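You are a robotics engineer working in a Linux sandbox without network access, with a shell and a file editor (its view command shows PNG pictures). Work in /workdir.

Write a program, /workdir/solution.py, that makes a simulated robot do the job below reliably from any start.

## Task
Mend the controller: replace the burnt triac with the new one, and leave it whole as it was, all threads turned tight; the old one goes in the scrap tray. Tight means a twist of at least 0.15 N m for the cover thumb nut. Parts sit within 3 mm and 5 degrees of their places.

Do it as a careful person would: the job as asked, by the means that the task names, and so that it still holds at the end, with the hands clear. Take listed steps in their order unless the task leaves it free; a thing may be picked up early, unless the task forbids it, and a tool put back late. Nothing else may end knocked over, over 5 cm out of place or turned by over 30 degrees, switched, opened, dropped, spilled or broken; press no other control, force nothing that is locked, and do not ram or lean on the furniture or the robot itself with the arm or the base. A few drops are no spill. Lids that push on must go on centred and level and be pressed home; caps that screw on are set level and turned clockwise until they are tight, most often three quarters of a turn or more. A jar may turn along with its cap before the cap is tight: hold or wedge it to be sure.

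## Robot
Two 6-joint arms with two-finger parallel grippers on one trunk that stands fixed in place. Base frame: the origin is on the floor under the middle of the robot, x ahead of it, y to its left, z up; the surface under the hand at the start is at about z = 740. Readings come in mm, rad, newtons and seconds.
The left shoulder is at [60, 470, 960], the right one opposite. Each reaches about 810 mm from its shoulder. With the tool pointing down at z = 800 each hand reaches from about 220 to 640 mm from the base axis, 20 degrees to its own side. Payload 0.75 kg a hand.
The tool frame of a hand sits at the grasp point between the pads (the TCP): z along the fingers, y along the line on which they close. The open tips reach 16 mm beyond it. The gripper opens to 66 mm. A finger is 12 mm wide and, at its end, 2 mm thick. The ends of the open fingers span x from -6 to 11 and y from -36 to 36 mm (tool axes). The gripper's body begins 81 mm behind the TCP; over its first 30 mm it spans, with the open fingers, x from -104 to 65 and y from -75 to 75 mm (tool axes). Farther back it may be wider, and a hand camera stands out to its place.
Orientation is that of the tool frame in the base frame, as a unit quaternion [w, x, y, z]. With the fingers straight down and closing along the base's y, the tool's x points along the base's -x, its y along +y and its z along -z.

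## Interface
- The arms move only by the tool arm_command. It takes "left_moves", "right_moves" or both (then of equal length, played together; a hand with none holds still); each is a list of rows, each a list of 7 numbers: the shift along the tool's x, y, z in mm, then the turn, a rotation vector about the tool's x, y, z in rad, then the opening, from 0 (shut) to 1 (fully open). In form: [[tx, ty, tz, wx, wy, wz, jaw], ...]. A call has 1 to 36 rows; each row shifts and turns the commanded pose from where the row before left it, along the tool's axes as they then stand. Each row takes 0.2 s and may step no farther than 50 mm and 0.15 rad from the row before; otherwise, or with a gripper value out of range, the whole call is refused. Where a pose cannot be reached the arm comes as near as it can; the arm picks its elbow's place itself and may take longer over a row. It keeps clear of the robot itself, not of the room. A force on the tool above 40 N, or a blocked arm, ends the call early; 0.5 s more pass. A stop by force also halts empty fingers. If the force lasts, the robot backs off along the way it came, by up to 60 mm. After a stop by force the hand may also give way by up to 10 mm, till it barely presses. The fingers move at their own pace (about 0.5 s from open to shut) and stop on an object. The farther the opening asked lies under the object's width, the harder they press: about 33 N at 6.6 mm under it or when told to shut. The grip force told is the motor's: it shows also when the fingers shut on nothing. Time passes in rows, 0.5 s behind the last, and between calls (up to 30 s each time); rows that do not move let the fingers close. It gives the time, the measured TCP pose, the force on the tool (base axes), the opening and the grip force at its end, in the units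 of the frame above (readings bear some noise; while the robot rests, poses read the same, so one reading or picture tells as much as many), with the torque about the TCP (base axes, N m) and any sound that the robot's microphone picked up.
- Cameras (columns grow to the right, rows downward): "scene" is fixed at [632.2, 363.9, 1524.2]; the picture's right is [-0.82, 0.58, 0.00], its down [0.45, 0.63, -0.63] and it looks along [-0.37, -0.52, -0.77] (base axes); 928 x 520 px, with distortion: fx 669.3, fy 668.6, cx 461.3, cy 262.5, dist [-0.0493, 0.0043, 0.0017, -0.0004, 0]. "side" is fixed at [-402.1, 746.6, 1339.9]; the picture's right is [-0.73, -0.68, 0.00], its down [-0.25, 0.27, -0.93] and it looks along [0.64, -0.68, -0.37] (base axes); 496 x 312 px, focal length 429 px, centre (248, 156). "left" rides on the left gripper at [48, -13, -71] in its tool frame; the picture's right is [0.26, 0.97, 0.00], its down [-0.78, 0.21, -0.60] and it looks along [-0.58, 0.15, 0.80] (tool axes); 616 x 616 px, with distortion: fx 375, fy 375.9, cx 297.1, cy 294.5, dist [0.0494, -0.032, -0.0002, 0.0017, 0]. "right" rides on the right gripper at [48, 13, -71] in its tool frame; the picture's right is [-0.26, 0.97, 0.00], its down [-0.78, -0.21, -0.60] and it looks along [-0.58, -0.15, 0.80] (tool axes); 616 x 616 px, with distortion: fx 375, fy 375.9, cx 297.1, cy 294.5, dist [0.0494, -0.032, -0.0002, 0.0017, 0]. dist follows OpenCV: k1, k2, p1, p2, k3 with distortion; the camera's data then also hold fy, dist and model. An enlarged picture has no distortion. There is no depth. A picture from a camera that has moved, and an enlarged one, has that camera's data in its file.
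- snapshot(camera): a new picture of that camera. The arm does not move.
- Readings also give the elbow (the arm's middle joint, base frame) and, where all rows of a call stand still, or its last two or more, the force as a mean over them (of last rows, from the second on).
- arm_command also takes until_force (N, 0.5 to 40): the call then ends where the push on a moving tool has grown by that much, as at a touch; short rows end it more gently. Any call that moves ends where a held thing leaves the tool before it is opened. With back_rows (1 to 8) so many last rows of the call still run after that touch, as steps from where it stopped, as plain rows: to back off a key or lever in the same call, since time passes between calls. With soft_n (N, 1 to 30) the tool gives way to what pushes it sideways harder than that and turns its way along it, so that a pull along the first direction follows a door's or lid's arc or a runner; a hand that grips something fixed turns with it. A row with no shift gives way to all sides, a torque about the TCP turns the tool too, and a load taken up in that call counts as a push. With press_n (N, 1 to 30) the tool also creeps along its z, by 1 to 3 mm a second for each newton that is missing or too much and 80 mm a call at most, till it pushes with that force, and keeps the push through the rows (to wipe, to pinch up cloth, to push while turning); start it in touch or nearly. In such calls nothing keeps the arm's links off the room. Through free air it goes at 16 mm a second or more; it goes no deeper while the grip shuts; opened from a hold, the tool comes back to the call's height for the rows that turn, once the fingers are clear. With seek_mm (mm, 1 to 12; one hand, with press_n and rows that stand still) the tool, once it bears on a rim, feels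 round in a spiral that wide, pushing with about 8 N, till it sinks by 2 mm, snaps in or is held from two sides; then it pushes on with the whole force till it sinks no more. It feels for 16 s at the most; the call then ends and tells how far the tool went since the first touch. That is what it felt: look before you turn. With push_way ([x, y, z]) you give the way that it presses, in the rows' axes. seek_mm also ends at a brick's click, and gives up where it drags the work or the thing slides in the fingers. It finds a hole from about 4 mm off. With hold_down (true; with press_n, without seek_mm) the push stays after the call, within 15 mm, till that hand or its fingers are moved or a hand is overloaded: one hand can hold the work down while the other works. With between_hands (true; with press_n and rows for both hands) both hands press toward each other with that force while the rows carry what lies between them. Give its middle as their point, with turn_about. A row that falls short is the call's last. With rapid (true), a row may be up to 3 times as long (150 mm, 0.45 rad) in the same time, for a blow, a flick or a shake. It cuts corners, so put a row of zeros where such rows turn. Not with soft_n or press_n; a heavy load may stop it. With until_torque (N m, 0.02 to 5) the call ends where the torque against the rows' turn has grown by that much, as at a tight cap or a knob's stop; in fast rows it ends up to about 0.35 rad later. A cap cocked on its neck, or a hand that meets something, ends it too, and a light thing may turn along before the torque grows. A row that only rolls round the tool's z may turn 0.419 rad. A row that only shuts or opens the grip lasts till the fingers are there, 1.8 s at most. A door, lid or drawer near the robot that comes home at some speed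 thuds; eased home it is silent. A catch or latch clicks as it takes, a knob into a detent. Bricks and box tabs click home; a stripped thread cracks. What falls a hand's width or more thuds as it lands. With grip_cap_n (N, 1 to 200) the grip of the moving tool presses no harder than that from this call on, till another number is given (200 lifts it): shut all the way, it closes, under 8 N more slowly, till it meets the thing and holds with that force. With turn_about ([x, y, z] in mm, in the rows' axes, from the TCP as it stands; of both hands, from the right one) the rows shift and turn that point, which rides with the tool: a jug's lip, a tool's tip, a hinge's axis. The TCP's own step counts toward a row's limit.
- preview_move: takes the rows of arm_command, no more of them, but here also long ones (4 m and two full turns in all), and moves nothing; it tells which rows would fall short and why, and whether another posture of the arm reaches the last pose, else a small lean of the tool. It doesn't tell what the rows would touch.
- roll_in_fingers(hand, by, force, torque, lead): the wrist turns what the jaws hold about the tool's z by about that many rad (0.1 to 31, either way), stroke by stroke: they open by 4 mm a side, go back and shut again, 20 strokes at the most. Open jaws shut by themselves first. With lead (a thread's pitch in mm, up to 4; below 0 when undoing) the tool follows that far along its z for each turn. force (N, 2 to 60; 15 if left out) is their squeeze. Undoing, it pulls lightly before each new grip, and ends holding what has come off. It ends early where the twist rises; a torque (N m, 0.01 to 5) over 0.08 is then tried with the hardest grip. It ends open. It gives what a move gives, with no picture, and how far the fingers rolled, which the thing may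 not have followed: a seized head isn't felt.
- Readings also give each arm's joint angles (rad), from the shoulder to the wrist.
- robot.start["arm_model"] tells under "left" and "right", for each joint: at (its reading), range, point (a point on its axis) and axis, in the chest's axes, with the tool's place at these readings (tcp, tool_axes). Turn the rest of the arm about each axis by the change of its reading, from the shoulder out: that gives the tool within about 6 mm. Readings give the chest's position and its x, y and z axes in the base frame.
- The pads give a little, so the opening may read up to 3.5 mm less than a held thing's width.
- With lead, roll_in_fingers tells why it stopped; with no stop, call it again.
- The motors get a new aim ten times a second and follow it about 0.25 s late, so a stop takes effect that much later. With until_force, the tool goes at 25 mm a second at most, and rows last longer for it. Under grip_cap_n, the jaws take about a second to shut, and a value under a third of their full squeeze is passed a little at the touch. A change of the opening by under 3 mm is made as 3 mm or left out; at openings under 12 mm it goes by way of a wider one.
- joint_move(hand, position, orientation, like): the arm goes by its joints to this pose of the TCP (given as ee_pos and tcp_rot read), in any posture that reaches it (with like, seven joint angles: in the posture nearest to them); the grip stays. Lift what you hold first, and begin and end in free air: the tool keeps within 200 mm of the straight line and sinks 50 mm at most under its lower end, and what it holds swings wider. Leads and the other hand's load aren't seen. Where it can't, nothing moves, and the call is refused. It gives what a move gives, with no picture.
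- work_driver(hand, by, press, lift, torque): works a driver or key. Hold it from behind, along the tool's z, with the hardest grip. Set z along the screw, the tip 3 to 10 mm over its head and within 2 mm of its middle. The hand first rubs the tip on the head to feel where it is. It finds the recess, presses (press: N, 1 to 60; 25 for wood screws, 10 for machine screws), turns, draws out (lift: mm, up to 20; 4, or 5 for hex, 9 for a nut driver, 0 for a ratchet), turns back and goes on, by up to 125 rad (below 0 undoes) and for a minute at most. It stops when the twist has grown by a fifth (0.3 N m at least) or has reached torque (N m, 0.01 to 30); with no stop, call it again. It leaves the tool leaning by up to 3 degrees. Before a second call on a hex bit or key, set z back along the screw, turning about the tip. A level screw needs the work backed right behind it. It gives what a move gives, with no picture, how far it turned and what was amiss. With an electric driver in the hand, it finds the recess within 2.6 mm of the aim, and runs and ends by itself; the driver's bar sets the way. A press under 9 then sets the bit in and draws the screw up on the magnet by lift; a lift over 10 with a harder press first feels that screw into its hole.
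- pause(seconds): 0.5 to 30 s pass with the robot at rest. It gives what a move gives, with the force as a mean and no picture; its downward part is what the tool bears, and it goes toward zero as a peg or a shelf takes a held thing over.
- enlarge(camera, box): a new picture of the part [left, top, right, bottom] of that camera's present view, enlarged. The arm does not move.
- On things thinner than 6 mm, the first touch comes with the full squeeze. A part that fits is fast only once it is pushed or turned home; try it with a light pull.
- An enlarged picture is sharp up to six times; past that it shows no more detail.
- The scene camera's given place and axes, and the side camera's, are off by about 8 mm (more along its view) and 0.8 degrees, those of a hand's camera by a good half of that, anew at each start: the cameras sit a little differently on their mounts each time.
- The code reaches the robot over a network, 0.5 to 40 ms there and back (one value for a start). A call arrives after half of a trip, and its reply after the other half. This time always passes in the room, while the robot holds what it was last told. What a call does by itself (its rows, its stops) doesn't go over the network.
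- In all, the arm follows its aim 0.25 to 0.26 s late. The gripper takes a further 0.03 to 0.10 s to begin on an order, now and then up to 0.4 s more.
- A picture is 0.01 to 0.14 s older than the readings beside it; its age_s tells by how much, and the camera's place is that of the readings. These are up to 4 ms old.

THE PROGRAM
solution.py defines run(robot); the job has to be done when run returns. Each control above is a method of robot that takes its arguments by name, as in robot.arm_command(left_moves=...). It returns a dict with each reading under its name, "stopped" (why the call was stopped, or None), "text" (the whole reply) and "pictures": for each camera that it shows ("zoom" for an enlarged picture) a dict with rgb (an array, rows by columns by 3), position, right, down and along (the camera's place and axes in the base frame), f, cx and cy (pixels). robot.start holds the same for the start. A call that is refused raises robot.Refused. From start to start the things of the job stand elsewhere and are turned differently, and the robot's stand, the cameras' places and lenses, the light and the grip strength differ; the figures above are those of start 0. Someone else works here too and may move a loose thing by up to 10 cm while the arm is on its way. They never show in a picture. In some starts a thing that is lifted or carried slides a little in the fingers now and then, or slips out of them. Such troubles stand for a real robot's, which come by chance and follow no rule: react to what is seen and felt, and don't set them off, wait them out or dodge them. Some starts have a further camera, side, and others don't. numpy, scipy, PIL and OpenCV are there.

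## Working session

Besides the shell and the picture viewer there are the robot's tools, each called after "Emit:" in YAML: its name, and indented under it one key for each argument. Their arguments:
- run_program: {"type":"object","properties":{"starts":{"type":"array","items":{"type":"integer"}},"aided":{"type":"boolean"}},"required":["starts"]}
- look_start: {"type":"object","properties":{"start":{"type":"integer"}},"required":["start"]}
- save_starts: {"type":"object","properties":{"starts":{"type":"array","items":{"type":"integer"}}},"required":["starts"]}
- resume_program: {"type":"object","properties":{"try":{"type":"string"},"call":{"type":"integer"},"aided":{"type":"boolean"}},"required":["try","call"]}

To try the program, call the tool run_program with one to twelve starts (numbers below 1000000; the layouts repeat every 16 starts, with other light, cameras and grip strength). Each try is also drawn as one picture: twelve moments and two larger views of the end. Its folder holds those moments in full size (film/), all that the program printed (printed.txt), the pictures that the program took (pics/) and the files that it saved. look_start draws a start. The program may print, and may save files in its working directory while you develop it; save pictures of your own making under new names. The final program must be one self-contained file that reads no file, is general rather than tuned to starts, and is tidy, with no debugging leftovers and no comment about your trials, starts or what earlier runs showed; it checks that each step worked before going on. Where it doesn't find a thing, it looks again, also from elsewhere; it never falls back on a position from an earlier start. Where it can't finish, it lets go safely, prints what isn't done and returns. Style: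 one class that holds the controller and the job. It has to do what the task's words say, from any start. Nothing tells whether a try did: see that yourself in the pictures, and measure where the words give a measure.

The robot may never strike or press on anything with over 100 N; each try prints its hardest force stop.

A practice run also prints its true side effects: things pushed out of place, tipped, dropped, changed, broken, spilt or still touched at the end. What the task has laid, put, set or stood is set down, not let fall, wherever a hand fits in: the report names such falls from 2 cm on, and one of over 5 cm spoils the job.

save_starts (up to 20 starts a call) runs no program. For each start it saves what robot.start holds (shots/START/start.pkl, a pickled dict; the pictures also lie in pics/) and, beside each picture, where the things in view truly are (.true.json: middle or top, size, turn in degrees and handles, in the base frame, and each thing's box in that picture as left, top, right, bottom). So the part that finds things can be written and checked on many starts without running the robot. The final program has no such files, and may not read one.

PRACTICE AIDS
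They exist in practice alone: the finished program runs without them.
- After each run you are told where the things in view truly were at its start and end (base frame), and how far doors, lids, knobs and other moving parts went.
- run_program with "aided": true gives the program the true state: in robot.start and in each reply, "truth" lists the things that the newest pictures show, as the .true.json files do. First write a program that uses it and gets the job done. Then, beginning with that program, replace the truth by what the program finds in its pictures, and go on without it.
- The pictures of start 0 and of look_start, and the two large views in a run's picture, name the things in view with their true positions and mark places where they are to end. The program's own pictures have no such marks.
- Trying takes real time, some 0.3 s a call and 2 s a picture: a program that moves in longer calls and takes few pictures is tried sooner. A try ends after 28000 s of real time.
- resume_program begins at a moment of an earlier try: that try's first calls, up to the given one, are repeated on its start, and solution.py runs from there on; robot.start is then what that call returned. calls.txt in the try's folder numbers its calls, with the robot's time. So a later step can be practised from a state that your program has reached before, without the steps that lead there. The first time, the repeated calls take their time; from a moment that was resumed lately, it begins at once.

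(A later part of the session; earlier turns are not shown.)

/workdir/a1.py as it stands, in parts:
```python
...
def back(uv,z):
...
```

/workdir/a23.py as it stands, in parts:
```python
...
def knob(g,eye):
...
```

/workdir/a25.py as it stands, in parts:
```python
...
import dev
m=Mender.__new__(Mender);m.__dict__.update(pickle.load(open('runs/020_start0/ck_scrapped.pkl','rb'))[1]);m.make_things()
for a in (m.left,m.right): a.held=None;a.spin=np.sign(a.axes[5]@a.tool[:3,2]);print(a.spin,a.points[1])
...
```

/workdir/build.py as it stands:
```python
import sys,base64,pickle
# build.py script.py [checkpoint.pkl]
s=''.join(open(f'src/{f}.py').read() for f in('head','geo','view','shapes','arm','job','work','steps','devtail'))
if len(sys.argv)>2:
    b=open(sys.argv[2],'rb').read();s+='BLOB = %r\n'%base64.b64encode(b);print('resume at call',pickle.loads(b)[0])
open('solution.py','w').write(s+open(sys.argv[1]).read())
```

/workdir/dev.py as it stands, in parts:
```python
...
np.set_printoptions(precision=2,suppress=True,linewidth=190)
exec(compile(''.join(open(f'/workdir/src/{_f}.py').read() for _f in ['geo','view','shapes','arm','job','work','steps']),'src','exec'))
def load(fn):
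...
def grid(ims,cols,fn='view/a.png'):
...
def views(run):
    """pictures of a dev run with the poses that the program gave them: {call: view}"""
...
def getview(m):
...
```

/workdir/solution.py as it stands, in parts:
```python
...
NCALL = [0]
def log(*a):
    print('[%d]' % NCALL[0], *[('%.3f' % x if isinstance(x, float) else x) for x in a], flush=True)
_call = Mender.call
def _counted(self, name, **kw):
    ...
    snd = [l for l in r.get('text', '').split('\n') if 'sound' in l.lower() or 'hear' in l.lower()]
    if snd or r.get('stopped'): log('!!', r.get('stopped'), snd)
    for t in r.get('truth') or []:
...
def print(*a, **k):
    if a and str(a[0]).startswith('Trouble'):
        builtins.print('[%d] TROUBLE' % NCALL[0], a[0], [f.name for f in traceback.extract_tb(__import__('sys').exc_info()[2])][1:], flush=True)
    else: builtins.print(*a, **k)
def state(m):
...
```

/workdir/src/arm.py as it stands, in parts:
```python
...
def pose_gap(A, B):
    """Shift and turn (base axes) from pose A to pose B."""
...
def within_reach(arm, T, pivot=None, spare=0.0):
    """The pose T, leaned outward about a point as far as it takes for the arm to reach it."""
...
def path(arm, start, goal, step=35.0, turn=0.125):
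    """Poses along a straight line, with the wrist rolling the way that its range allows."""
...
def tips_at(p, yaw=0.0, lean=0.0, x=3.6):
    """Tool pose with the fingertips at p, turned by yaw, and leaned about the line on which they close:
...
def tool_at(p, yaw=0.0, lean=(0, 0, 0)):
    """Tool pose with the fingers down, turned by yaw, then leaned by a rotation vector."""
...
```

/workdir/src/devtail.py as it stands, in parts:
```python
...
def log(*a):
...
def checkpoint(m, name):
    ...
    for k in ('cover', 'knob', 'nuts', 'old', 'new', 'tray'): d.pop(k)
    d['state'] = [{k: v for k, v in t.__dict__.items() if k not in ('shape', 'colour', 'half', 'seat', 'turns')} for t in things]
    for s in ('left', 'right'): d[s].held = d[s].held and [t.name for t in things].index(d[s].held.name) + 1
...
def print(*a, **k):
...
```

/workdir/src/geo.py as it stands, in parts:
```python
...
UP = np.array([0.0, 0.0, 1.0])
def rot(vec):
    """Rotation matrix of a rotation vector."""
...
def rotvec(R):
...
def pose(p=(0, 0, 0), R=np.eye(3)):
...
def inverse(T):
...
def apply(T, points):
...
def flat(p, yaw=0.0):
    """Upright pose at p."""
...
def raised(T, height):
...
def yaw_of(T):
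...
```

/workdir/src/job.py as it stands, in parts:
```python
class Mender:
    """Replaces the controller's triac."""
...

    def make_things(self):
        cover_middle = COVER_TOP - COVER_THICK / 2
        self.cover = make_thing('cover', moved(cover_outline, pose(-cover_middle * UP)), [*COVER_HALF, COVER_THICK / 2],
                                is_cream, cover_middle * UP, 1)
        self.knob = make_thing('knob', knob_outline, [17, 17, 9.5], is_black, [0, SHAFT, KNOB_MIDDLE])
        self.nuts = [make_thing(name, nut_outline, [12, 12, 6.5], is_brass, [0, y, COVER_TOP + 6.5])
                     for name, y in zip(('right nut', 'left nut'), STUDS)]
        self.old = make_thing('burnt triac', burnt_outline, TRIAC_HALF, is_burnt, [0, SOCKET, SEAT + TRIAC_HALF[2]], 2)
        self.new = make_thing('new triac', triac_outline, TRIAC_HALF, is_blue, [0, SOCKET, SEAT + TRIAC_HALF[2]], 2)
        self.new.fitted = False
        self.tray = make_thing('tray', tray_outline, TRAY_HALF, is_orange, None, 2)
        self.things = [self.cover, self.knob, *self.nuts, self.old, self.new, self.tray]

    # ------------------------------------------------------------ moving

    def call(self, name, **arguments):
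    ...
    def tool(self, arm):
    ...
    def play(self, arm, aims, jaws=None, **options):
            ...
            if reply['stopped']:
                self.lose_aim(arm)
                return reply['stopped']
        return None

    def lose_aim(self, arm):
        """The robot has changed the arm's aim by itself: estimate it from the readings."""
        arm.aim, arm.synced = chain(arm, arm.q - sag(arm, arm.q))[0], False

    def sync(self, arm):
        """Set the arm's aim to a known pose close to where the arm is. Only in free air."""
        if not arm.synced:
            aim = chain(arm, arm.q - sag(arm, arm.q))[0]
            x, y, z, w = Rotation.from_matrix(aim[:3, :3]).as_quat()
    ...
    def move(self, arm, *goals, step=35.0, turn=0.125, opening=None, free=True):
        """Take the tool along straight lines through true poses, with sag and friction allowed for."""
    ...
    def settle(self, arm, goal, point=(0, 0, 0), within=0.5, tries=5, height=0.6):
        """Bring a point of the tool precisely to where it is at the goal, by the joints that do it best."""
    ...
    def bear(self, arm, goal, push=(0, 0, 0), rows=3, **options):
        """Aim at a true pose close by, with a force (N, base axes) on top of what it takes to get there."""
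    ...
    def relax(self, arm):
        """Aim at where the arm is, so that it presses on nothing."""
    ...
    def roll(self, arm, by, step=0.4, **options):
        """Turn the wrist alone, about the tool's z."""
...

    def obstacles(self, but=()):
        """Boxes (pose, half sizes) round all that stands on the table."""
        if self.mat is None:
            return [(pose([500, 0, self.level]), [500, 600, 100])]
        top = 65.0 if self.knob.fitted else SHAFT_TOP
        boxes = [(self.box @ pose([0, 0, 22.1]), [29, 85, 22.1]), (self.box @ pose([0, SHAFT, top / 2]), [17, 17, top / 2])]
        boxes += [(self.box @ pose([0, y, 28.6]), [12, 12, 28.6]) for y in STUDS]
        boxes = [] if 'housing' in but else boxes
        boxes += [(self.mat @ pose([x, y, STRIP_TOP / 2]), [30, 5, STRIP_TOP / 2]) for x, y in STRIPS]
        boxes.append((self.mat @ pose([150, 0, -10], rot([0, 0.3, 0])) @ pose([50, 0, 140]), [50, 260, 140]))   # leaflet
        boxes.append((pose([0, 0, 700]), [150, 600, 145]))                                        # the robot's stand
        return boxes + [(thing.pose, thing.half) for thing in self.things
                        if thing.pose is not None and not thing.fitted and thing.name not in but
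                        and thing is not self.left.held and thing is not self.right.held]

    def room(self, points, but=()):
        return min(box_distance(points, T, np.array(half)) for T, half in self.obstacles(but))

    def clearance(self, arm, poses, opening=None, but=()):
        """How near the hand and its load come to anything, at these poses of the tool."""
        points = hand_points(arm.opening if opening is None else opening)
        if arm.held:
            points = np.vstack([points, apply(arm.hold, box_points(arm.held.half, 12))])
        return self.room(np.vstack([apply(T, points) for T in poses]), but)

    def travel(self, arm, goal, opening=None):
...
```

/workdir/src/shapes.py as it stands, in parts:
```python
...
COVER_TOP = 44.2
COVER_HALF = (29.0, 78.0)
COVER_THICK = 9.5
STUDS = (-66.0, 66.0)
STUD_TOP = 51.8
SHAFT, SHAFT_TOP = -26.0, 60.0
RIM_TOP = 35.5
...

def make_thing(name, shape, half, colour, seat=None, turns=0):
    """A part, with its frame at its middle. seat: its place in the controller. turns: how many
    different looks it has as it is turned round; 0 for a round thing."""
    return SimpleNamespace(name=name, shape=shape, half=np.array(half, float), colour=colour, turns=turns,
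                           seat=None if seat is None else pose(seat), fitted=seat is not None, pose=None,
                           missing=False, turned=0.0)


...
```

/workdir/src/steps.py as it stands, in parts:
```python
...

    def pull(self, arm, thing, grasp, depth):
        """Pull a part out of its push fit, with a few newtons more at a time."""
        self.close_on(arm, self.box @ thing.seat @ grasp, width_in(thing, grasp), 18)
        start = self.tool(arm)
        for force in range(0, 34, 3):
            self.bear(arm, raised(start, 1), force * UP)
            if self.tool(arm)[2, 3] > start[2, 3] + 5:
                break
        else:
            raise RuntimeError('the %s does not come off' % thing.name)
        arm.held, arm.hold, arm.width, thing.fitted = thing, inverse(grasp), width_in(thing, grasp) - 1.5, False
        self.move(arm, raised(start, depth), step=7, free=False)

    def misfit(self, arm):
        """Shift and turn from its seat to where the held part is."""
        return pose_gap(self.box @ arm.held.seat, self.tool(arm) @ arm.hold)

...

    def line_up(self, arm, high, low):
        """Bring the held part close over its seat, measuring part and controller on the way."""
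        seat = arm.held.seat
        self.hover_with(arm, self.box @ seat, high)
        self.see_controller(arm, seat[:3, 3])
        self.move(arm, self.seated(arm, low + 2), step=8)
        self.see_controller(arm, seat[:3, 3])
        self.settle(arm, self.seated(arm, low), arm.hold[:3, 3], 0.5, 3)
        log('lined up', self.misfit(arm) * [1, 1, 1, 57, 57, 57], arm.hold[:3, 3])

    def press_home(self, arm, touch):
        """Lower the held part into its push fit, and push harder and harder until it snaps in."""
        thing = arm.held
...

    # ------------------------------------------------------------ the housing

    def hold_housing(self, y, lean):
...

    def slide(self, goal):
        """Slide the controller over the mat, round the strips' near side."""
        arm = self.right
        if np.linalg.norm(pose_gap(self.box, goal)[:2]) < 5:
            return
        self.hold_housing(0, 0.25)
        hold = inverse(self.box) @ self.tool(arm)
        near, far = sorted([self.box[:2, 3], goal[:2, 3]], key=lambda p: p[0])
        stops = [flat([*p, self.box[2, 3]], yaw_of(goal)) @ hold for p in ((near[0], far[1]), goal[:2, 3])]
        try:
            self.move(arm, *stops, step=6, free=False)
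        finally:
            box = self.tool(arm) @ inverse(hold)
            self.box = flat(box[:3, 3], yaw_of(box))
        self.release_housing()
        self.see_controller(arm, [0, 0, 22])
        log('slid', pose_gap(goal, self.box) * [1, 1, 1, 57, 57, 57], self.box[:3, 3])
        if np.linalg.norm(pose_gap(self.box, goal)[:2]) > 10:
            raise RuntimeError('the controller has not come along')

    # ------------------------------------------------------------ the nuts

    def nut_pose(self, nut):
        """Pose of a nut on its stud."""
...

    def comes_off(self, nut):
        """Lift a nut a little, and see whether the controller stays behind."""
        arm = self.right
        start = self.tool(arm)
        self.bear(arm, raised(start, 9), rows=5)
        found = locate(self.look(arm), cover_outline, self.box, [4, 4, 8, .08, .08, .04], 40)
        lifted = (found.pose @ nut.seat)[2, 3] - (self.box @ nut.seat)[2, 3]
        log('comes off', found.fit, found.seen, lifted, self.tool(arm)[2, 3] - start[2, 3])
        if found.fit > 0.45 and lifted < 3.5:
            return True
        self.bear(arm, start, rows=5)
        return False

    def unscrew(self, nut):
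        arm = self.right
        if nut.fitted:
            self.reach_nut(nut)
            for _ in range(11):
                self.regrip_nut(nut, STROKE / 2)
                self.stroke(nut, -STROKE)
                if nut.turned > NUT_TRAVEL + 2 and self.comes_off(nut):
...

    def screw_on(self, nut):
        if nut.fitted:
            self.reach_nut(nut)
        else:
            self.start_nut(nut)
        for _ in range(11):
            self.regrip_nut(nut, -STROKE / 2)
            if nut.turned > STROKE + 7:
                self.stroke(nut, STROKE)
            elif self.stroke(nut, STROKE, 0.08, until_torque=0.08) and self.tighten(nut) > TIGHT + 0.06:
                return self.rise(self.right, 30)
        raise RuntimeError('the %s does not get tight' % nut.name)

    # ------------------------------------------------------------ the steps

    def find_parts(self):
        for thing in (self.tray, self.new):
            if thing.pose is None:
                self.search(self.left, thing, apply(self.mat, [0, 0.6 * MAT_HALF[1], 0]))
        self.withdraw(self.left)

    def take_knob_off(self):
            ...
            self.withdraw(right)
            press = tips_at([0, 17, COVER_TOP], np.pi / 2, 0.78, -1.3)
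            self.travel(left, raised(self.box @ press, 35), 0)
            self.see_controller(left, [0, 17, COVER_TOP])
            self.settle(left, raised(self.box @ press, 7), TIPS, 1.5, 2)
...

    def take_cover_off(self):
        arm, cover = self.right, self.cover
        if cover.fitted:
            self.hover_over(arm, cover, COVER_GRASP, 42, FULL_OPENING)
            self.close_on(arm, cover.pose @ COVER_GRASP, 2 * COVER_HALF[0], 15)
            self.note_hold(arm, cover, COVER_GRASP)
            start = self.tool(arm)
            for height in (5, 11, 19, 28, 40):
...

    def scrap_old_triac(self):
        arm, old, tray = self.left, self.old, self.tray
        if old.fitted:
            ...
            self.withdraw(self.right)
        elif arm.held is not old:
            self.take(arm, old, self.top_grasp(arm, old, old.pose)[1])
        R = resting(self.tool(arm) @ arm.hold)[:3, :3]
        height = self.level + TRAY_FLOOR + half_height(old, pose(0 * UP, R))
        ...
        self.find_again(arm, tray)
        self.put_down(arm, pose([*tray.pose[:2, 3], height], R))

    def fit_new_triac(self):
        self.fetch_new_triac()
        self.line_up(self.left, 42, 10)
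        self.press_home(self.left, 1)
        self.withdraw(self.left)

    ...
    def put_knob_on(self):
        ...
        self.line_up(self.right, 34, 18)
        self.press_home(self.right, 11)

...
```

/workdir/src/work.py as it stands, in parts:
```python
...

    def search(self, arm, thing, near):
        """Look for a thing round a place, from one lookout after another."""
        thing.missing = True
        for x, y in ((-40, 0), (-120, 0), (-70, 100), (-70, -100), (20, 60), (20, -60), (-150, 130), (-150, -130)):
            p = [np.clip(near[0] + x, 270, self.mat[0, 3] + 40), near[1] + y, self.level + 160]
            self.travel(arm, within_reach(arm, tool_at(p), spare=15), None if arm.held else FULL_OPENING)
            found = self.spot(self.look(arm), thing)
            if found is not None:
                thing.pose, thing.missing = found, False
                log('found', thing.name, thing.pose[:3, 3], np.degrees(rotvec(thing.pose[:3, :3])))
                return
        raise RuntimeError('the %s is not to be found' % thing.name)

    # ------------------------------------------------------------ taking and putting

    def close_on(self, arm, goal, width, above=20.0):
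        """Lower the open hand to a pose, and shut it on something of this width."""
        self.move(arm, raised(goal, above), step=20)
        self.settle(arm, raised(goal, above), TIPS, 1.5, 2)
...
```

```bash
cd /workdir; rm -rf src_old3; cp -r src src_old3; python3 - <<'EOF'
import re
def sub(fn, a, b, n=1):
    s=open(fn).read()
    assert s.count(a)>=1, (fn,a)
    assert n!=1 or s.count(a)==1, (fn,a,s.count(a))
    open(fn,'w').write(s.replace(a,b))
def func(fn, name, new):
    """replace a method"""
    s=open(fn).read()
    m=re.search(r'^    def %s\(.*?(?=^    def |^    # ---|\Z)'%name, s, re.S|re.M)
    assert m,(fn,name)
    open(fn,'w').write(s[:m.start()]+new.lstrip('\n').rstrip()+('\n\n' if m.end()<len(s) else '\n')*(bool(new.strip()))+s[m.end():])
open('ed.py','w').write('''import re
def sub(fn, a, b, n=1):
    fn='/workdir/src/%s.py'%fn
    s=open(fn).read()
    assert s.count(a)>=1, (fn,a)
    assert n!=1 or s.count(a)==1, (fn,a,s.count(a))
    open(fn,'w').write(s.replace(a,b))
def func(fn, name, new):
    """replace a method (or a module function if name starts with a dot)"""
    fn='/workdir/src/%s.py'%fn
    s=open(fn).read()
    if name[0]=='.':
        m=re.search(r'^def %s\\(.*?(?=^[^ \\n]|\\Z)'%name[1:], s, re.S|re.M); gap='\\n\\n\\n'
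    else:
        m=re.search(r'^    def %s\\(.*?(?=^    def |^    # ---|^[^ \\n]|\\Z)'%name, s, re.S|re.M)
        gap='\\n\\n' if m and m.end()<len(s) else '\\n'
    assert m,(fn,name)
    open(fn,'w').write(s[:m.start()]+(new.lstrip('\\n').rstrip()+gap if new.strip() else '')+s[m.end():])
''')
EOF
python3 - <<'EOF'
import sys; sys.path.insert(0,'/workdir')
from ed import *
sub('job', """                self.lose_aim(arm)
                return reply['stopped']
        return None
""", """                self.lose_aim(arm)
            if arm.held and (arm.opening < arm.width - 5 or 'left the tool' in (reply['stopped'] or '')):
                self.lose_hold(arm)
            if reply['stopped']:
                return reply['stopped']
        return None

    def lose_hold(self, arm):
        thing, arm.held = arm.held, None
        thing.pose, thing.missing = self.tool(arm) @ arm.hold, True
        raise RuntimeError('the %s has slipped out of the fingers' % thing.name)
""")
func('steps','slide','''
    def slide(self, goal):
        """Carry the controller just over the mat, round the strips' near side."""
        arm = self.right
        if np.linalg.norm(pose_gap(self.box, goal)[:2]) < 12:
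            return
        self.hold_housing(0, 0.25)
        hold = inverse(self.box) @ self.tool(arm)
        near, far = sorted([self.box[:2, 3], goal[:2, 3]], key=lambda p: p[0])
        stops = [flat([*p, self.box[2, 3]], yaw_of(goal)) @ hold for p in (self.box[:2, 3], (near[0], far[1]), goal[:2, 3])]
        try:
            self.move(arm, *[raised(T, 10) for T in stops], step=6, free=False)
            log('carried', pose_gap(stops[-1], self.tool(arm)) * [1, 1, 1, 57, 57, 57])
            self.bear(arm, raised(stops[-1], -1.5), -2 * UP, 5)
        finally:
            box = self.tool(arm) @ inverse(hold)
            self.box = flat([*box[:2, 3], self.box[2, 3]], yaw_of(box))
        self.release_housing()
        self.see_controller(arm, [0, 0, 22])
        log('slid', pose_gap(goal, self.box) * [1, 1, 1, 57, 57, 57], self.box[:3, 3])
        if np.linalg.norm(pose_gap(self.box, goal)[:2]) > 12:
            raise RuntimeError('the controller has not come along')
''')
func('steps','pull','''
    def pull(self, arm, thing, grasp, depth):
        """Pull a part out of its push fit, with a few newtons more at a time."""
        self.close_on(arm, self.box @ thing.seat @ grasp, width_in(thing, grasp), 18)
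        start, risen, self.heard = self.tool(arm), 0.0, ''
        for force in range(0, 37, 3):
            self.bear(arm, raised(start, risen + 1), force * UP)
            risen = self.tool(arm)[2, 3] - start[2, 3]
            if 'pop' in self.heard or risen > 6:
                break
        else:
            raise RuntimeError('the %s does not come off' % thing.name)
        log('pulled', force, risen, arm.force, arm.opening)
        arm.held, arm.hold, arm.width, thing.fitted = thing, inverse(grasp), width_in(thing, grasp) - 1.5, False
        self.move(arm, raised(start, depth), step=7, free=False)
''')
func('steps','line_up','''
    def line_up(self, arm, high, low):
        """Bring the held part close over its seat, measuring part and controller on the way."""
        seat = arm.held.seat
        self.hover_with(arm, self.box @ seat, high)
        self.see_controller(arm, seat[:3, 3])
        self.move(arm, self.seated(arm, low + 2), step=8)
        self.check_hold(arm)
        self.see_controller(arm, seat[:3, 3])
        self.settle(arm, self.seated(arm, low), arm.hold[:3, 3], 0.5, 3)
        log('lined up', self.misfit(arm) * [1, 1, 1, 57, 57, 57], arm.hold[:3, 3])
''')
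func('steps','press_home','''
    def press_home(self, arm, touch, inside):
        """Lower the held part into its push fit, and push harder and harder until it snaps in.
        touch, inside: heights over the seat at which it should be guided, and at which it surely is."""
        thing, self.heard = arm.held, ''
        self.bear(arm, self.seated(arm, touch), -2 * UP, 5)
        log('touch', self.misfit(arm) * [1, 1, 1, 57, 57, 57])
        for feel in (self.misfit(arm)[2] > inside, True):
            if feel:
                self.feel_in(arm)
                log('felt', self.misfit(arm) * [1, 1, 1, 57, 57, 57])
            if self.misfit(arm)[2] > 8:
                break
            for force in (6, 12, 16, 20, 24, 27, 30, 33, 36):
                if 'snap' in self.heard or self.bear(arm, self.seated(arm, self.misfit(arm)[2] - 1), -force * UP):
                    break
            log('pushed', force, self.misfit(arm)[:3], arm.force)
            if 'snap' in self.heard:
                thing.fitted = True
                return self.let_go(arm, 32)
            self.relax(arm)
        raise RuntimeError('the %s does not snap in' % thing.name)
''')
sub('steps','self.press_home(self.left, 1)','self.press_home(self.left, 1, 3.4)')
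sub('steps','self.press_home(self.right, 11)','self.press_home(self.right, 11, 5)')
func('steps','comes_off','''
    def comes_off(self, nut):
        """Lift a nut a little, and see whether the cover's end stays behind or comes along."""
        arm = self.right
        before = self.look(arm)
        self.bear(arm, raised(before.tool, 9), rows=5)
        after = self.look(arm)
        motion = after.tool @ inverse(before.tool)
        points = apply(self.box @ nut.seat, box_points(np.array([36, 22, 0]), 1) - nut.half[2] * UP)
        body = apply(inverse(before.pose) @ self.nut_pose(nut), corners(nut.half + 2))
        before.hidden = after.hidden = before.hidden + hull_mask(before, body)
        samples = [(view, pixels(view, p)) for view, p in ((before, points), (after, points), (after, apply(motion, points)))]
        seen = np.all([in_sight(view, uv) for view, uv in samples], axis=0)
        first, stayed, came = [view.log[tuple(np.round(uv[seen]).astype(int).T[::-1])] for view, uv in samples]
        log('comes off', seen.sum(), np.abs(stayed - first).mean(), np.abs(came - first).mean(), motion[2, 3])
        if np.abs(stayed - first).sum() < np.abs(came - first).sum():
            return True
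        self.bear(arm, before.tool, rows=5)
        return False
''')
func('steps','tighten','''
    def tighten(self, nut, roll):
        """Turn a seated nut on in small steps from a wrist angle, with the pads' middles, until the twist is
        ample or the fingers have ridden over one of its facets. Gives the greatest twist, beyond the wrist's friction."""
        arm = self.right
        self.grip(arm, 36)
        self.sync(arm)
        self.roll(arm, roll - 0.3 - arm.q[5])
        idle = []
        for _ in range(6):
            self.roll(arm, 0.05)
            idle.append(-arm.moment @ arm.read[:3, 2])
        self.regrip_nut(nut, arm.q[5], TIPS[0])
        self.bear(arm, self.tool(arm), -8 * UP)
        twists = [0.0]
        for _ in range(36):
            self.roll(arm, 0.04)
            twists.append(-arm.moment @ arm.read[:3, 2] - np.mean(idle[1:]))
            means = np.convolve(twists, [0.5, 0.5], 'valid')
            if means[-1] > TARGET_TWIST or (means[:-16] > 0.12).any():
                break
        log('tighten', np.mean(idle[1:]), np.array(twists))
        self.relax(arm)
        self.grip(arm, 36)
        return means.max()
''')
func('steps','screw_on','''
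    def screw_on(self, nut):
        if nut.fitted:
            self.reach_nut(nut)
        else:
            self.start_nut(nut)
        wanted = TIGHT + 0.07
        for number in range(12):
            self.regrip_nut(nut, -STROKE / 2)
            if nut.turned > STROKE + 7:
                self.stroke(nut, STROKE)
            elif self.stroke(nut, STROKE, 0.08, until_torque=0.08):
                if self.tighten(nut, 0.2 * (number % 3 - 1)) > wanted:
                    self.rise(self.right, 30)
                    return self.check_seat(self.right, nut)
                wanted = max(wanted - 0.02, TIGHT + 0.03)
        self.rise(self.right, 30)
        self.unscrew(nut)
        raise RuntimeError('the %s does not get tight' % nut.name)
''')
sub('steps',"""    # ------------------------------------------------------------ the housing
""",'''    def check_seat(self, arm, thing):
        """See from above that a part sits all the way down."""
        self.see_controller(arm, thing.seat[:3, 3])
        view = self.look(arm, thing.pose[:3, 3], 2 * np.linalg.norm(thing.half) + 30)
        found = locate_thing(view, thing, thing.pose, [0.5, 0.5, 6, .01, .01, .001], 50)
        log('seat', thing.name, found.fit, found.seen, pose_gap(thing.pose, found.pose)[:3])

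    # ------------------------------------------------------------ the housing
''')
sub('steps',"press = tips_at([0, 17, COVER_TOP], np.pi / 2, 0.78, -1.3)","press = tips_at([0, 13, COVER_TOP], np.pi / 2, 0.78, -1.3)")
sub('steps',"self.see_controller(left, [0, 17, COVER_TOP])","self.see_controller(left, [0, 13, COVER_TOP])")
sub('steps',"""        self.put_down(arm, pose([*tray.pose[:2, 3], height], R))
""","""        self.put_down(arm, pose([*tray.pose[:2, 3], height], R))
        self.find_again(arm, old)
        self.find_again(arm, tray)
        if not self.in_tray(old):
            raise RuntimeError('the burnt triac is not in the tray')
""")
sub('steps',"""        elif arm.held is not old:
            self.take(arm, old, self.top_grasp(arm, old, old.pose)[1])
""","""        elif self.in_tray(old):
            return
        else:
            self.take(arm, old, self.top_grasp(arm, old, old.pose)[1])
""")
sub('steps',"""    def scrap_old_triac(self):
""","""    def in_tray(self, thing):
        return (np.abs(apply(inverse(self.tray.pose), thing.pose[:3, 3])) < TRAY_HALF + [-10, -10, 15]).all()

    def scrap_old_triac(self):
""")
sub('steps',"""        self.press_home(self.left, 1, 3.4)
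""","""        self.press_home(self.left, 1, 3.4)
        self.check_seat(self.left, self.new)
""")
sub('steps',"""        self.press_home(self.right, 11, 5)
""","""        self.press_home(self.right, 11, 5)
        self.check_seat(self.right, self.knob)
""")
sub('steps',"""        arm, cover = self.right, self.cover
        self.travel(arm, self.box @ tips_at([0, -25, 80], np.pi / 2), FULL_OPENING)
        self.see_controller(arm, COVER_TOP * UP)
""","""        arm, cover = self.right, self.cover
        self.travel(arm, self.box @ tips_at([0, -25, 80], np.pi / 2), FULL_OPENING)
        self.see_controller(arm, COVER_TOP * UP)
        if cover.fitted:
            return
""")
EOF
grep -n "def recover" -A45 src/steps.py | head -60
```

```text
368:    def recover(self):
369-        """Get both hands free and clear, and find what has gone astray."""
370-        for arm in (self.left, self.right):
371-            if arm.held and arm.opening < arm.width - 5:
372-                arm.held.pose, arm.held.missing, arm.held = self.tool(arm) @ arm.hold, True, None
373-            if self.tool(arm)[2, 3] < self.level + 120:
374-                self.relax(arm)
375-                if not arm.held:
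376-                    self.grip(arm, arm.opening + 12)
377-                self.rise(arm, 45)
378-            self.sync(arm)
379-        for arm in (self.left, self.right):
380-            if arm.held:
381-                self.park(arm)
382-            self.withdraw(arm)
383-        if self.lost:
384-            self.find_controller()
385-        for thing in self.things:
386-            if thing.missing and thing.pose is not None:
387-                arm = self.left if thing in (self.old, self.new, self.tray) else self.right
388-                self.search(arm, thing, thing.pose[:3, 3])
389-                self.withdraw(arm)
390-
391-    def attempt(self, step):
392-        for number in range(5):
393-            try:
394-                if number:
395-                    self.recover()
396-                step()
397-                return True
398-            except (RuntimeError, self.robot.Refused) as trouble:
399-                print('Trouble: %s.' % trouble)
400-        return False
401-
402-    def steps(self):
403-        first, second = self.nuts
404-        return [('find the controller', self.survey),
405-                ('find the new triac and the tray', self.find_parts),
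406-                ('bring the controller within reach', lambda: self.slide(self.work_place())),
407-                ('pull the knob off', self.take_knob_off),
408-                ('unscrew the right nut', lambda: self.unscrew(first)),
409-                ('unscrew the left nut', lambda: self.unscrew(second)),
410-                ('lift the cover off', self.take_cover_off),
411-                ('put the burnt triac in the tray', self.scrap_old_triac),
412-                ('fit the new triac', self.fit_new_triac),
413-                ('put the cover on', self.put_cover_on),
```

```bash
cd /workdir; cat > a27.py <<'EOF'
from dev import *
V=views('runs/031_start2')
ims=[]
for n in (257,261,265):
    v=getview(V[n]); a,b,l,g=colours(v)
    m=(b>0.66)&(a<0.1)
    im=v.rgb[...,::-1].copy(); 
    for p in blobs(m&(v.hidden==0),60,3):
        q=p.astype(int); c=p.mean(0)
        print(n,c,len(p),'a %.2f b %.2f l %.2f'%tuple(np.median(x[q[:,1],q[:,0]]) for x in (a,b,l)), np.array(footprint(on_level(v,p,V[n]['level']+44))[1:3]))
        cv2.circle(im,tuple(c.astype(int).tolist()),4,(255,0,255),-1)
    ims.append(cv2.resize(im,None,fx=.8,fy=.8))
grid(ims,3)
EOF
python3 a27.py
```

```text
257 [445.24  87.54] 1206 a -0.26 b 0.96 l 0.42 [15.71 23.38]
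257 [120.43   4.04] 314 a -0.22 b 0.84 l 0.22 [ 2.99 14.28]
257 [ 2.84 34.27] 241 a 0.02 b 0.98 l -0.53 [ 2.61 13.67]
265 [139.83 175.07] 1510 a -0.25 b 0.89 l 0.13 [19.97 21.12]
265 [ 31.58 203.22] 1432 a -0.34 b 1.04 l -0.13 [19.63 24.72]
265 [388.19 265.93] 533 a -0.26 b 1.02 l 0.37 [15.3  22.51]
```

View /workdir/view/a.png

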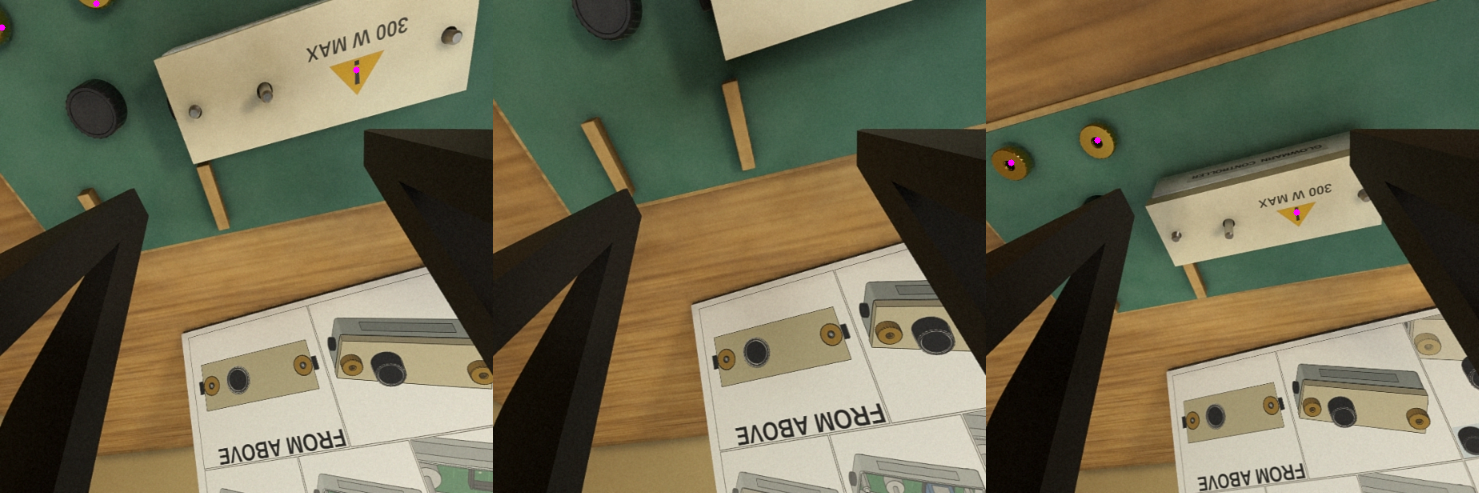

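```bash
cd /workdir; python3 - <<'EOF'
import sys; sys.path.insert(0,'/workdir')
from ed import *
func('work','spot','''
    def support(self, view, uv, height):
        """The point seen at a pixel that lies at a height over whatever is beneath it."""
        for T, half in sorted(self.obstacles(), key=lambda box: -box[0][2, 3] - box[1][2]):
            point = on_level(view, uv, T[2, 3] + half[2] + height)[0]
            if point[2] < self.level + 80 and box_distance([point - (height + 1) * UP], T, np.array(half)) < 3:
                return point
        return on_level(view, uv, self.level + height)[0]

    def spot(self, arm, thing):
        """Sightings of a thing that lies anywhere before the hand's camera."""
        view = self.look(arm)
        mask = thing.colour(*colours(view)[:3]) & (view.hidden == 0)
        mask = cv2.morphologyEx(mask.astype(np.uint8), cv2.MORPH_CLOSE, np.ones((7, 7)))
        mark, size = (SIGN - COVER_MIDDLE * UP, SIGN_HALF) if thing is self.cover else (0 * UP, thing.half)
        others = [t.pose[:3, 3] for t in self.things if t is not thing and t.pose is not None and not t.missing
                  and t not in (self.cover, self.tray)]
        for patch in blobs(mask, 120, 5):
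            centre = self.support(view, patch.mean(0), thing.half.min() + mark[2])
            middle, short, long, yaw = footprint(on_level(view, patch, centre[2]))
            if not (0.9 * size.min() < short and 1.1 * size.max() < long < 2.8 * np.linalg.norm(size)):
                continue
            if np.hypot(*(middle - self.mat[:2, 3])) > 420 or any(np.linalg.norm(centre - p) < 14 for p in others):
                continue
            close = self.look(arm, centre, 2 * np.linalg.norm(thing.half) + 35)
            reach = int(7 * close.f[0] / np.linalg.norm(close.pose[:3, 3] - centre))
            loose = 0.15 if centre[2] > self.level + thing.half.min() + mark[2] + 1 else 0.02
            for R in thing.rests:
                R = rot(UP * yaw * (thing.turns > 0)) @ R
                height = centre[2] + half_height(thing, pose(0 * UP, R)) - thing.half.min()
                found = locate_thing(close, thing, pose([*middle, height], R) @ pose(-mark),
                                     [10, 10, 60 * loose + 2, loose, loose, 9 if thing.turns else .001], reach,
                                     np.arange(0, 6.28, np.pi / 24) if thing.turns else (0,), mark)
                log('  spot', thing.name, centre, short, long, found.fit, found.seen)
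                yield found
''')
func('work','search','''
    def search(self, arm, thing, near):
        """Look for a thing round a place, from one lookout after another."""
        thing.missing = True
        whole = 0.9 if thing.half.max() < 30 else 0.65
        sightings = []
        for x, y in ((-30, 0), (-100, 0), (-60, 90), (-60, -90), (30, 60), (30, -60), (-140, 130), (-140, -130)):
            p = [np.clip(near[0] + x, 270, self.mat[0, 3] + 40), near[1] + y, self.level + 160]
            self.travel(arm, within_reach(arm, tool_at(p), spare=15), FULL_OPENING)
            sightings += [found for found in self.spot(arm, thing) if found.fit > 0.55 and found.seen > 0.5]
            if any(found.fit > 0.7 and found.seen > whole for found in sightings):
                break
        if not sightings:
            raise RuntimeError('the %s is not to be found' % thing.name)
        thing.pose = resting(max(sightings, key=lambda found: found.fit * min(found.seen, whole)).pose)
        thing.missing = False
        log('found', thing.name, thing.pose[:3, 3], np.degrees(rotvec(thing.pose[:3, :3])))
''')
func('shapes','.locate_thing','''
def locate_thing(view, thing, guess, spread, reach=24, turns=(0,), about=(0, 0, 0)):
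    """Like locate, for a thing at rest; spread and turns go by the base's axes, about a point of the thing."""
    turned = pose(0 * UP, guess[:3, :3]) @ pose(-np.array(about, float))
    found = locate(view, moved(thing.shape, turned), pose(apply(guess, about)), spread, reach, turns)
    found.pose = found.pose @ turned
    return found
''')
sub('shapes',"COVER_THICK = 9.5\n","""COVER_THICK = 9.5
COVER_MIDDLE = COVER_TOP - COVER_THICK / 2
SIGN, SIGN_HALF = np.array([4.0, 21.95, COVER_TOP]), np.array([8.8, 13.5])     # the yellow triangle on the cover
""")
sub('shapes',"""def make_thing(name, shape, half, colour, seat=None, turns=0):
    \"\"\"A part, with its frame at its middle. seat: its place in the controller. turns: how many
    different looks it has as it is turned round; 0 for a round thing.\"\"\"
    return SimpleNamespace(name=name, shape=shape, half=np.array(half, float), colour=colour, turns=turns,
""","""def make_thing(name, shape, half, colour, seat=None, turns=0, rests=((0, 0, 0),)):
    \"\"\"A part, with its frame at its middle. seat: its place in the controller. turns: how many
    different looks it has as it is turned round; 0 for a round thing. rests: the ways it can lie.\"\"\"
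    return SimpleNamespace(name=name, shape=shape, half=np.array(half, float), colour=colour, turns=turns,
                           rests=[rot(turn) for turn in rests],
""")
func('job','make_things','''
    def make_things(self):
        self.cover = make_thing('cover', moved(cover_outline, pose(-COVER_MIDDLE * UP)), [*COVER_HALF, COVER_THICK / 2],
                                is_brass, COVER_MIDDLE * UP, 1)
        self.knob = make_thing('knob', knob_outline, [17, 17, 9.5], is_black, [0, SHAFT, KNOB_MIDDLE])
        self.nuts = [make_thing(name, nut_outline, [12, 12, 6.5], is_brass, [0, y, COVER_TOP + 6.5])
                     for name, y in zip(('right nut', 'left nut'), STUDS)]
        socket = [0, SOCKET, SEAT + TRIAC_HALF[2]]
        rests = [(0, -np.pi / 2, 0), (0, 0, 0), (np.pi / 2, 0, 0), (0, np.pi, 0)]
        self.old = make_thing('burnt triac', burnt_outline, TRIAC_HALF, is_burnt, socket, 2, rests[:3])
        self.new = make_thing('new triac', triac_outline, TRIAC_HALF, is_blue, socket, 2, rests)
        self.new.fitted = False
        self.tray = make_thing('tray', tray_outline, TRAY_HALF, is_orange, None, 2)
        self.things = [self.cover, self.knob, *self.nuts, self.old, self.new, self.tray]
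''')
func('job','obstacles','''
    def obstacles(self, but=()):
        """Boxes (pose, half sizes) round all that stands on the table."""
        if self.mat is None:
            return [(pose([500, 0, self.level]), [500, 600, 100])]
        boxes = [(self.box @ pose([x, y, top / 2]), [a, b, top / 2]) for x, y, a, b, top in self.controller_blocks()
                 if 'housing' not in but]
        boxes += [(self.mat @ pose([x, y, STRIP_TOP / 2]), [30, 5, STRIP_TOP / 2]) for x, y in STRIPS]
        boxes.append((self.mat @ pose([150, 0, -10], rot([0, 0.3, 0])) @ pose([50, 0, 140]), [50, 260, 140]))   # leaflet
        boxes.append((pose([0, 0, 700]), [150, 600, 145]))                                        # the robot's stand
        return boxes + [(thing.pose, thing.half) for thing in self.things
                        if thing.pose is not None and not thing.fitted and not thing.missing and thing.name not in but
                        and thing is not self.left.held and thing is not self.right.held]

    def controller_blocks(self):
        """The controller as it now is, in upright blocks: middle, half sizes and height."""
        blocks = [(0, SHAFT, 17, 17, 65) if self.knob.fitted else (0, SHAFT, 3, 3, SHAFT_TOP)]
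        blocks += [(0, y, 12, 12, 57.2) if nut.fitted else (0, y, 4, 4, STUD_TOP) for y, nut in zip(STUDS, self.nuts)]
        if self.cover.fitted:
            return blocks + [(0, 0, 29, 78, COVER_TOP), (0, 0, 8, 87, 26)]
        blocks += [(side * 27.5, 0, 1.5, 78, RIM_TOP) for side in (-1, 1)]
        blocks += [(0, side * 80, 29, 5, RIM_TOP) for side in (-1, 1)]
        socket = SEAT + 2 * TRIAC_HALF[2] if self.old.fitted or self.new.fitted else SOCKET_TOP
        return blocks + [(0, 0, 29, 78, SEAT), (0, SHAFT, 12, 12, 24), (0, SOCKET, 11, 17.5, socket)]
''')
func('steps','recover','''
    def free_hands(self):
        """Get both hands out of the work, set down what they hold, and draw them back."""
        for arm in (self.left, self.right):
            if self.tool(arm)[2, 3] < self.level + 120:
                self.relax(arm)
                if not arm.held:
                    self.grip(arm, arm.opening + 12)
                self.rise(arm, 45)
            self.sync(arm)
        for arm in (self.left, self.right):
            if not arm.held:
                self.withdraw(arm)
        for arm in (self.left, self.right):
            if arm.held:
                self.park(arm)
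                self.withdraw(arm)

    def retrieve(self, thing):
        """Find a thing that has gone astray, and take it off the controller if it lies there."""
        arm = self.left if thing in (self.old, self.new, self.tray) else self.right
        self.search(arm, thing, thing.pose[:3, 3])
        place = apply(inverse(self.box), thing.pose[:3, 3])
        if thing in (self.cover, self.old) and np.abs(place - thing.seat[:3, 3]).max() < 4.5:
            thing.fitted = True
        elif (np.abs(place[:2]) < np.add(COVER_HALF, 5)).all():
            self.take(arm, thing, self.top_grasp(arm, thing, thing.pose)[1])
            self.park(arm)
        self.withdraw(arm)

    def recover(self):
        self.free_hands()
        if self.lost:
            self.find_controller()
        for thing in self.things:
            if thing.missing and thing.pose is not None:
                self.retrieve(thing)
''')
sub('steps',"for number in range(5):\n            try:\n                if number:","for number in range(6):\n            try:\n                if number:")
sub('devtail',"not in ('shape', 'colour', 'half', 'seat', 'turns')","not in ('shape', 'colour', 'half', 'seat', 'turns', 'rests')")
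EOF
grep -n "in_tray\|def top_grasp" -A3 src/steps.py | head -30; python3 - <<'EOF'
import os; os.chdir('/workdir')
exec(open('dev.py').read())
V=views('runs/031_start2')
ims=[getview(V[n]).rgb[...,::-1] for n in (14,)]
V=views('runs/031_start6')
print(sorted(V))
ims=[getview(V[n]).rgb[...,::-1] for n in (254,356,340)]
grid(ims,3)
EOF
```

```text
298:    def in_tray(self, thing):
299-        return (np.abs(apply(inverse(self.tray.pose), thing.pose[:3, 3])) < TRAY_HALF + [-10, -10, 15]).all()
300-
301-    def scrap_old_triac(self):
--
311:        elif self.in_tray(old):
312-            return
313-        else:
314-            self.take(arm, old, self.top_grasp(arm, old, old.pose)[1])
--
322:        if not self.in_tray(old):
323-            raise RuntimeError('the burnt triac is not in the tray')
324-
325-    def fit_new_triac(self):
[4, 6, 10, 12, 14, 16, 18, 20, 22, 24, 26, 28, 31, 33, 35, 37, 39, 42, 44, 48, 58, 62, 67, 82, 84, 92, 147, 150, 159, 211, 220, 223, 232, 246, 254, 264, 281, 287, 289, 297, 308, 315, 323, 331, 339, 340, 342, 356, 358, 368, 369, 381, 384, 393, 394, 396, 506, 513, 514, 516, 598, 605, 606, 608, 623, 633, 640, 650, 657, 667, 674, 684, 691, 703]
```

View /workdir/view/a.png

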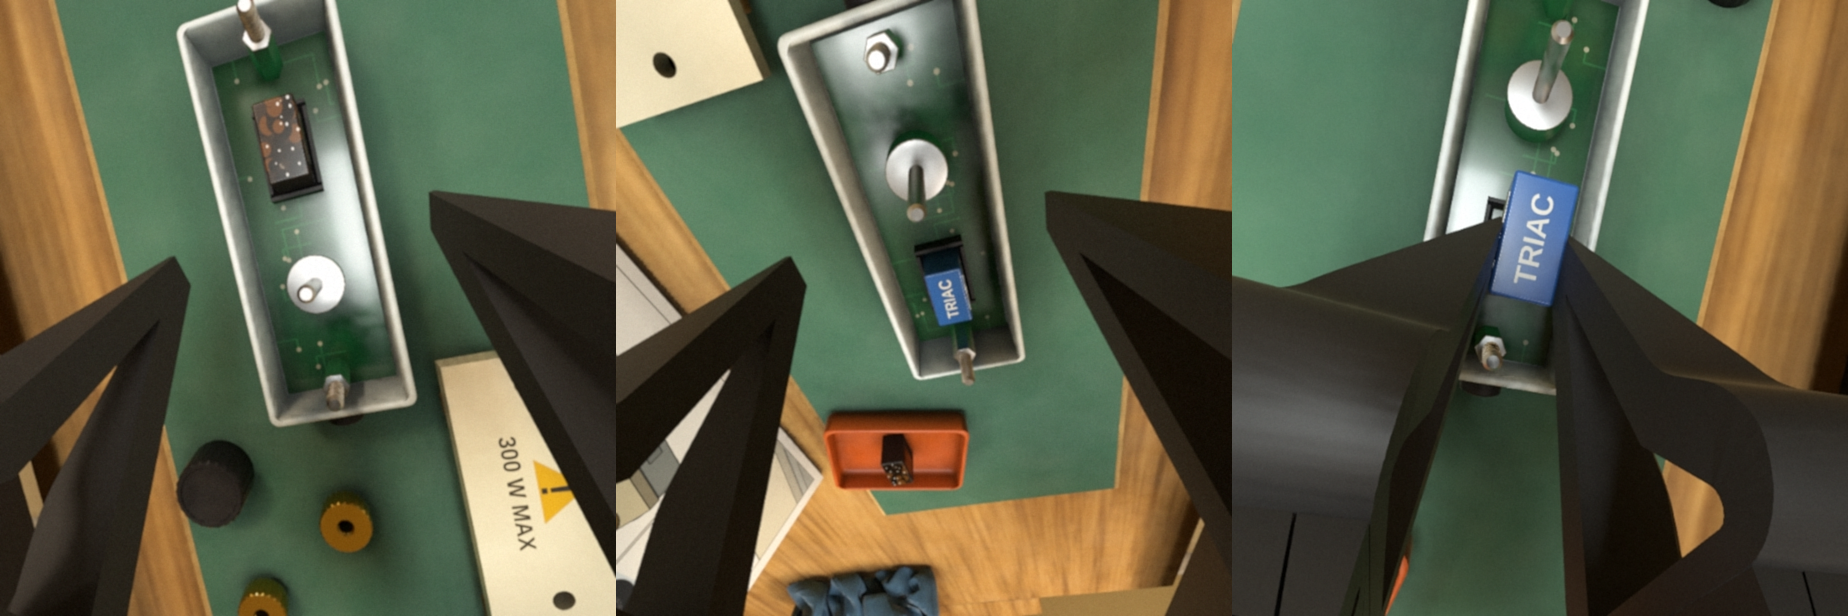

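```bash
cd /workdir; python3 - <<'EOF'
import sys; sys.path.insert(0,'/workdir')
from ed import *
sub('work',"if point[2] < self.level + 80 and box_distance","if min(half[:2]) > 10 and point[2] < self.level + 80 and box_distance")
sub('work',"loose = 0.15 if centre[2] > self.level + thing.half.min() + mark[2] + 1 else 0.02","loose = 0.15 if thing is self.cover or centre[2] > self.level + thing.half.min() + 1 else 0.02")
sub('work',"np.arange(0, 6.28, np.pi / 24) if thing.turns else (0,), mark)","np.arange(0, 6.28, np.pi / 24) if thing.turns else (0,),\n                                     (0.94, 1, 1.06) if loose > 0.1 else (1,), mark)")
sub('shapes',"def locate_thing(view, thing, guess, spread, reach=24, turns=(0,), about=(0, 0, 0)):","def locate_thing(view, thing, guess, spread, reach=24, turns=(0,), scales=(1,), about=(0, 0, 0)):")
sub('shapes',"pose(apply(guess, about)), spread, reach, turns)","pose(apply(guess, about)), spread, reach, turns, scales)")
EOF
cat > a28.py <<'EOF'
from dev import *
def fake(meta, fitted):
    m=Mender.__new__(Mender); m.make_things(); m.box,m.mat,m.level=meta['box'],meta['mat'],meta['level']
    m.left=SimpleNamespace(held=None); m.right=SimpleNamespace(held=None)
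    for t in m.things:
        t.pose=meta['poses'][t.name]; t.fitted=t.name in fitted
    v=getview(meta); m.look=lambda *a,**k: v
    return m
if __name__=='__main__':
  V=views('runs/031_start2')
  for n in (257,265):
    m=fake(V[n],['burnt triac']); m.cover.missing=True; t=time.time()
    for f in m.spot(None,m.cover): print(n, (inverse(m.box)@f.pose)[:3,3], np.degrees(rotvec((inverse(m.box)@f.pose)[:3,:3])), time.time()-t)
EOF
python3 a28.py
```

```text
  spot cover [389.74 -59.46 791.64] 15.492 22.932 0.996 0.844
257 [ 0.26  0.43 39.88] [0.   0.02 0.57] 0.3372066020965576
  spot cover [ 314.26 -180.95  772.36] 21.977 22.664 0.472 1.000
265 [-69.34 -70.54  18.32] [ -7.92   0.64 179.28] 0.32358884811401367
  spot cover [ 313.95 -247.94  772.36] 22.553 23.764 0.377 0.788
265 [ -70.26 -130.67   22.85] [ -9.5    1.43 179.22] 0.6192605495452881
  spot cover [391.44 -60.33 791.64] 14.931 19.718 0.993 0.852
265 [ 0.13 -0.02 39.83] [ 0.1  -0.13  0.56] 0.8789186477661133
```

```bash
cd /workdir; python3 - <<'EOF'
import sys; sys.path.insert(0,'/workdir')
from ed import *
sub('work',"if min(half[:2]) > 10 and","if min(half[:2]) > 20 and")
sub('work',"any(np.linalg.norm(centre - p) < 14 for p in others)","any(np.hypot(*(centre - p)[:2]) < 14 for p in others)")
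sub('devtail',"""    print('[%d]' % NCALL[0], *[('%.3f' % x if isinstance(x, float) else x) for x in a], flush=True)""","""    with open('log.txt', 'a') as f: builtins.print('[%d]' % NCALL[0], *[('%.3f' % x if isinstance(x, float) else x) for x in a], file=f)""")
sub('devtail',"""        builtins.print('[%d] TROUBLE' % NCALL[0], a[0], [f.name for f in traceback.extract_tb(__import__('sys').exc_info()[2])][1:], flush=True)
    else: builtins.print(*a, **k)""","""        log('TROUBLE', a[0], [f.name for f in traceback.extract_tb(__import__('sys').exc_info()[2])][1:])
    else: log(*a)
    builtins.print('[%d]' % NCALL[0], *a, **k)""")
sub('devtail',"if snd or r.get('stopped'): log('!!', r.get('stopped'), snd)","if snd or r.get('stopped'): log('!!', (r.get('stopped') or '')[:75], snd)")
EOF
python3 build.py full.py; python3 -c "import ast;ast.parse(open('solution.py').read())"
```

```text
(no output)
```

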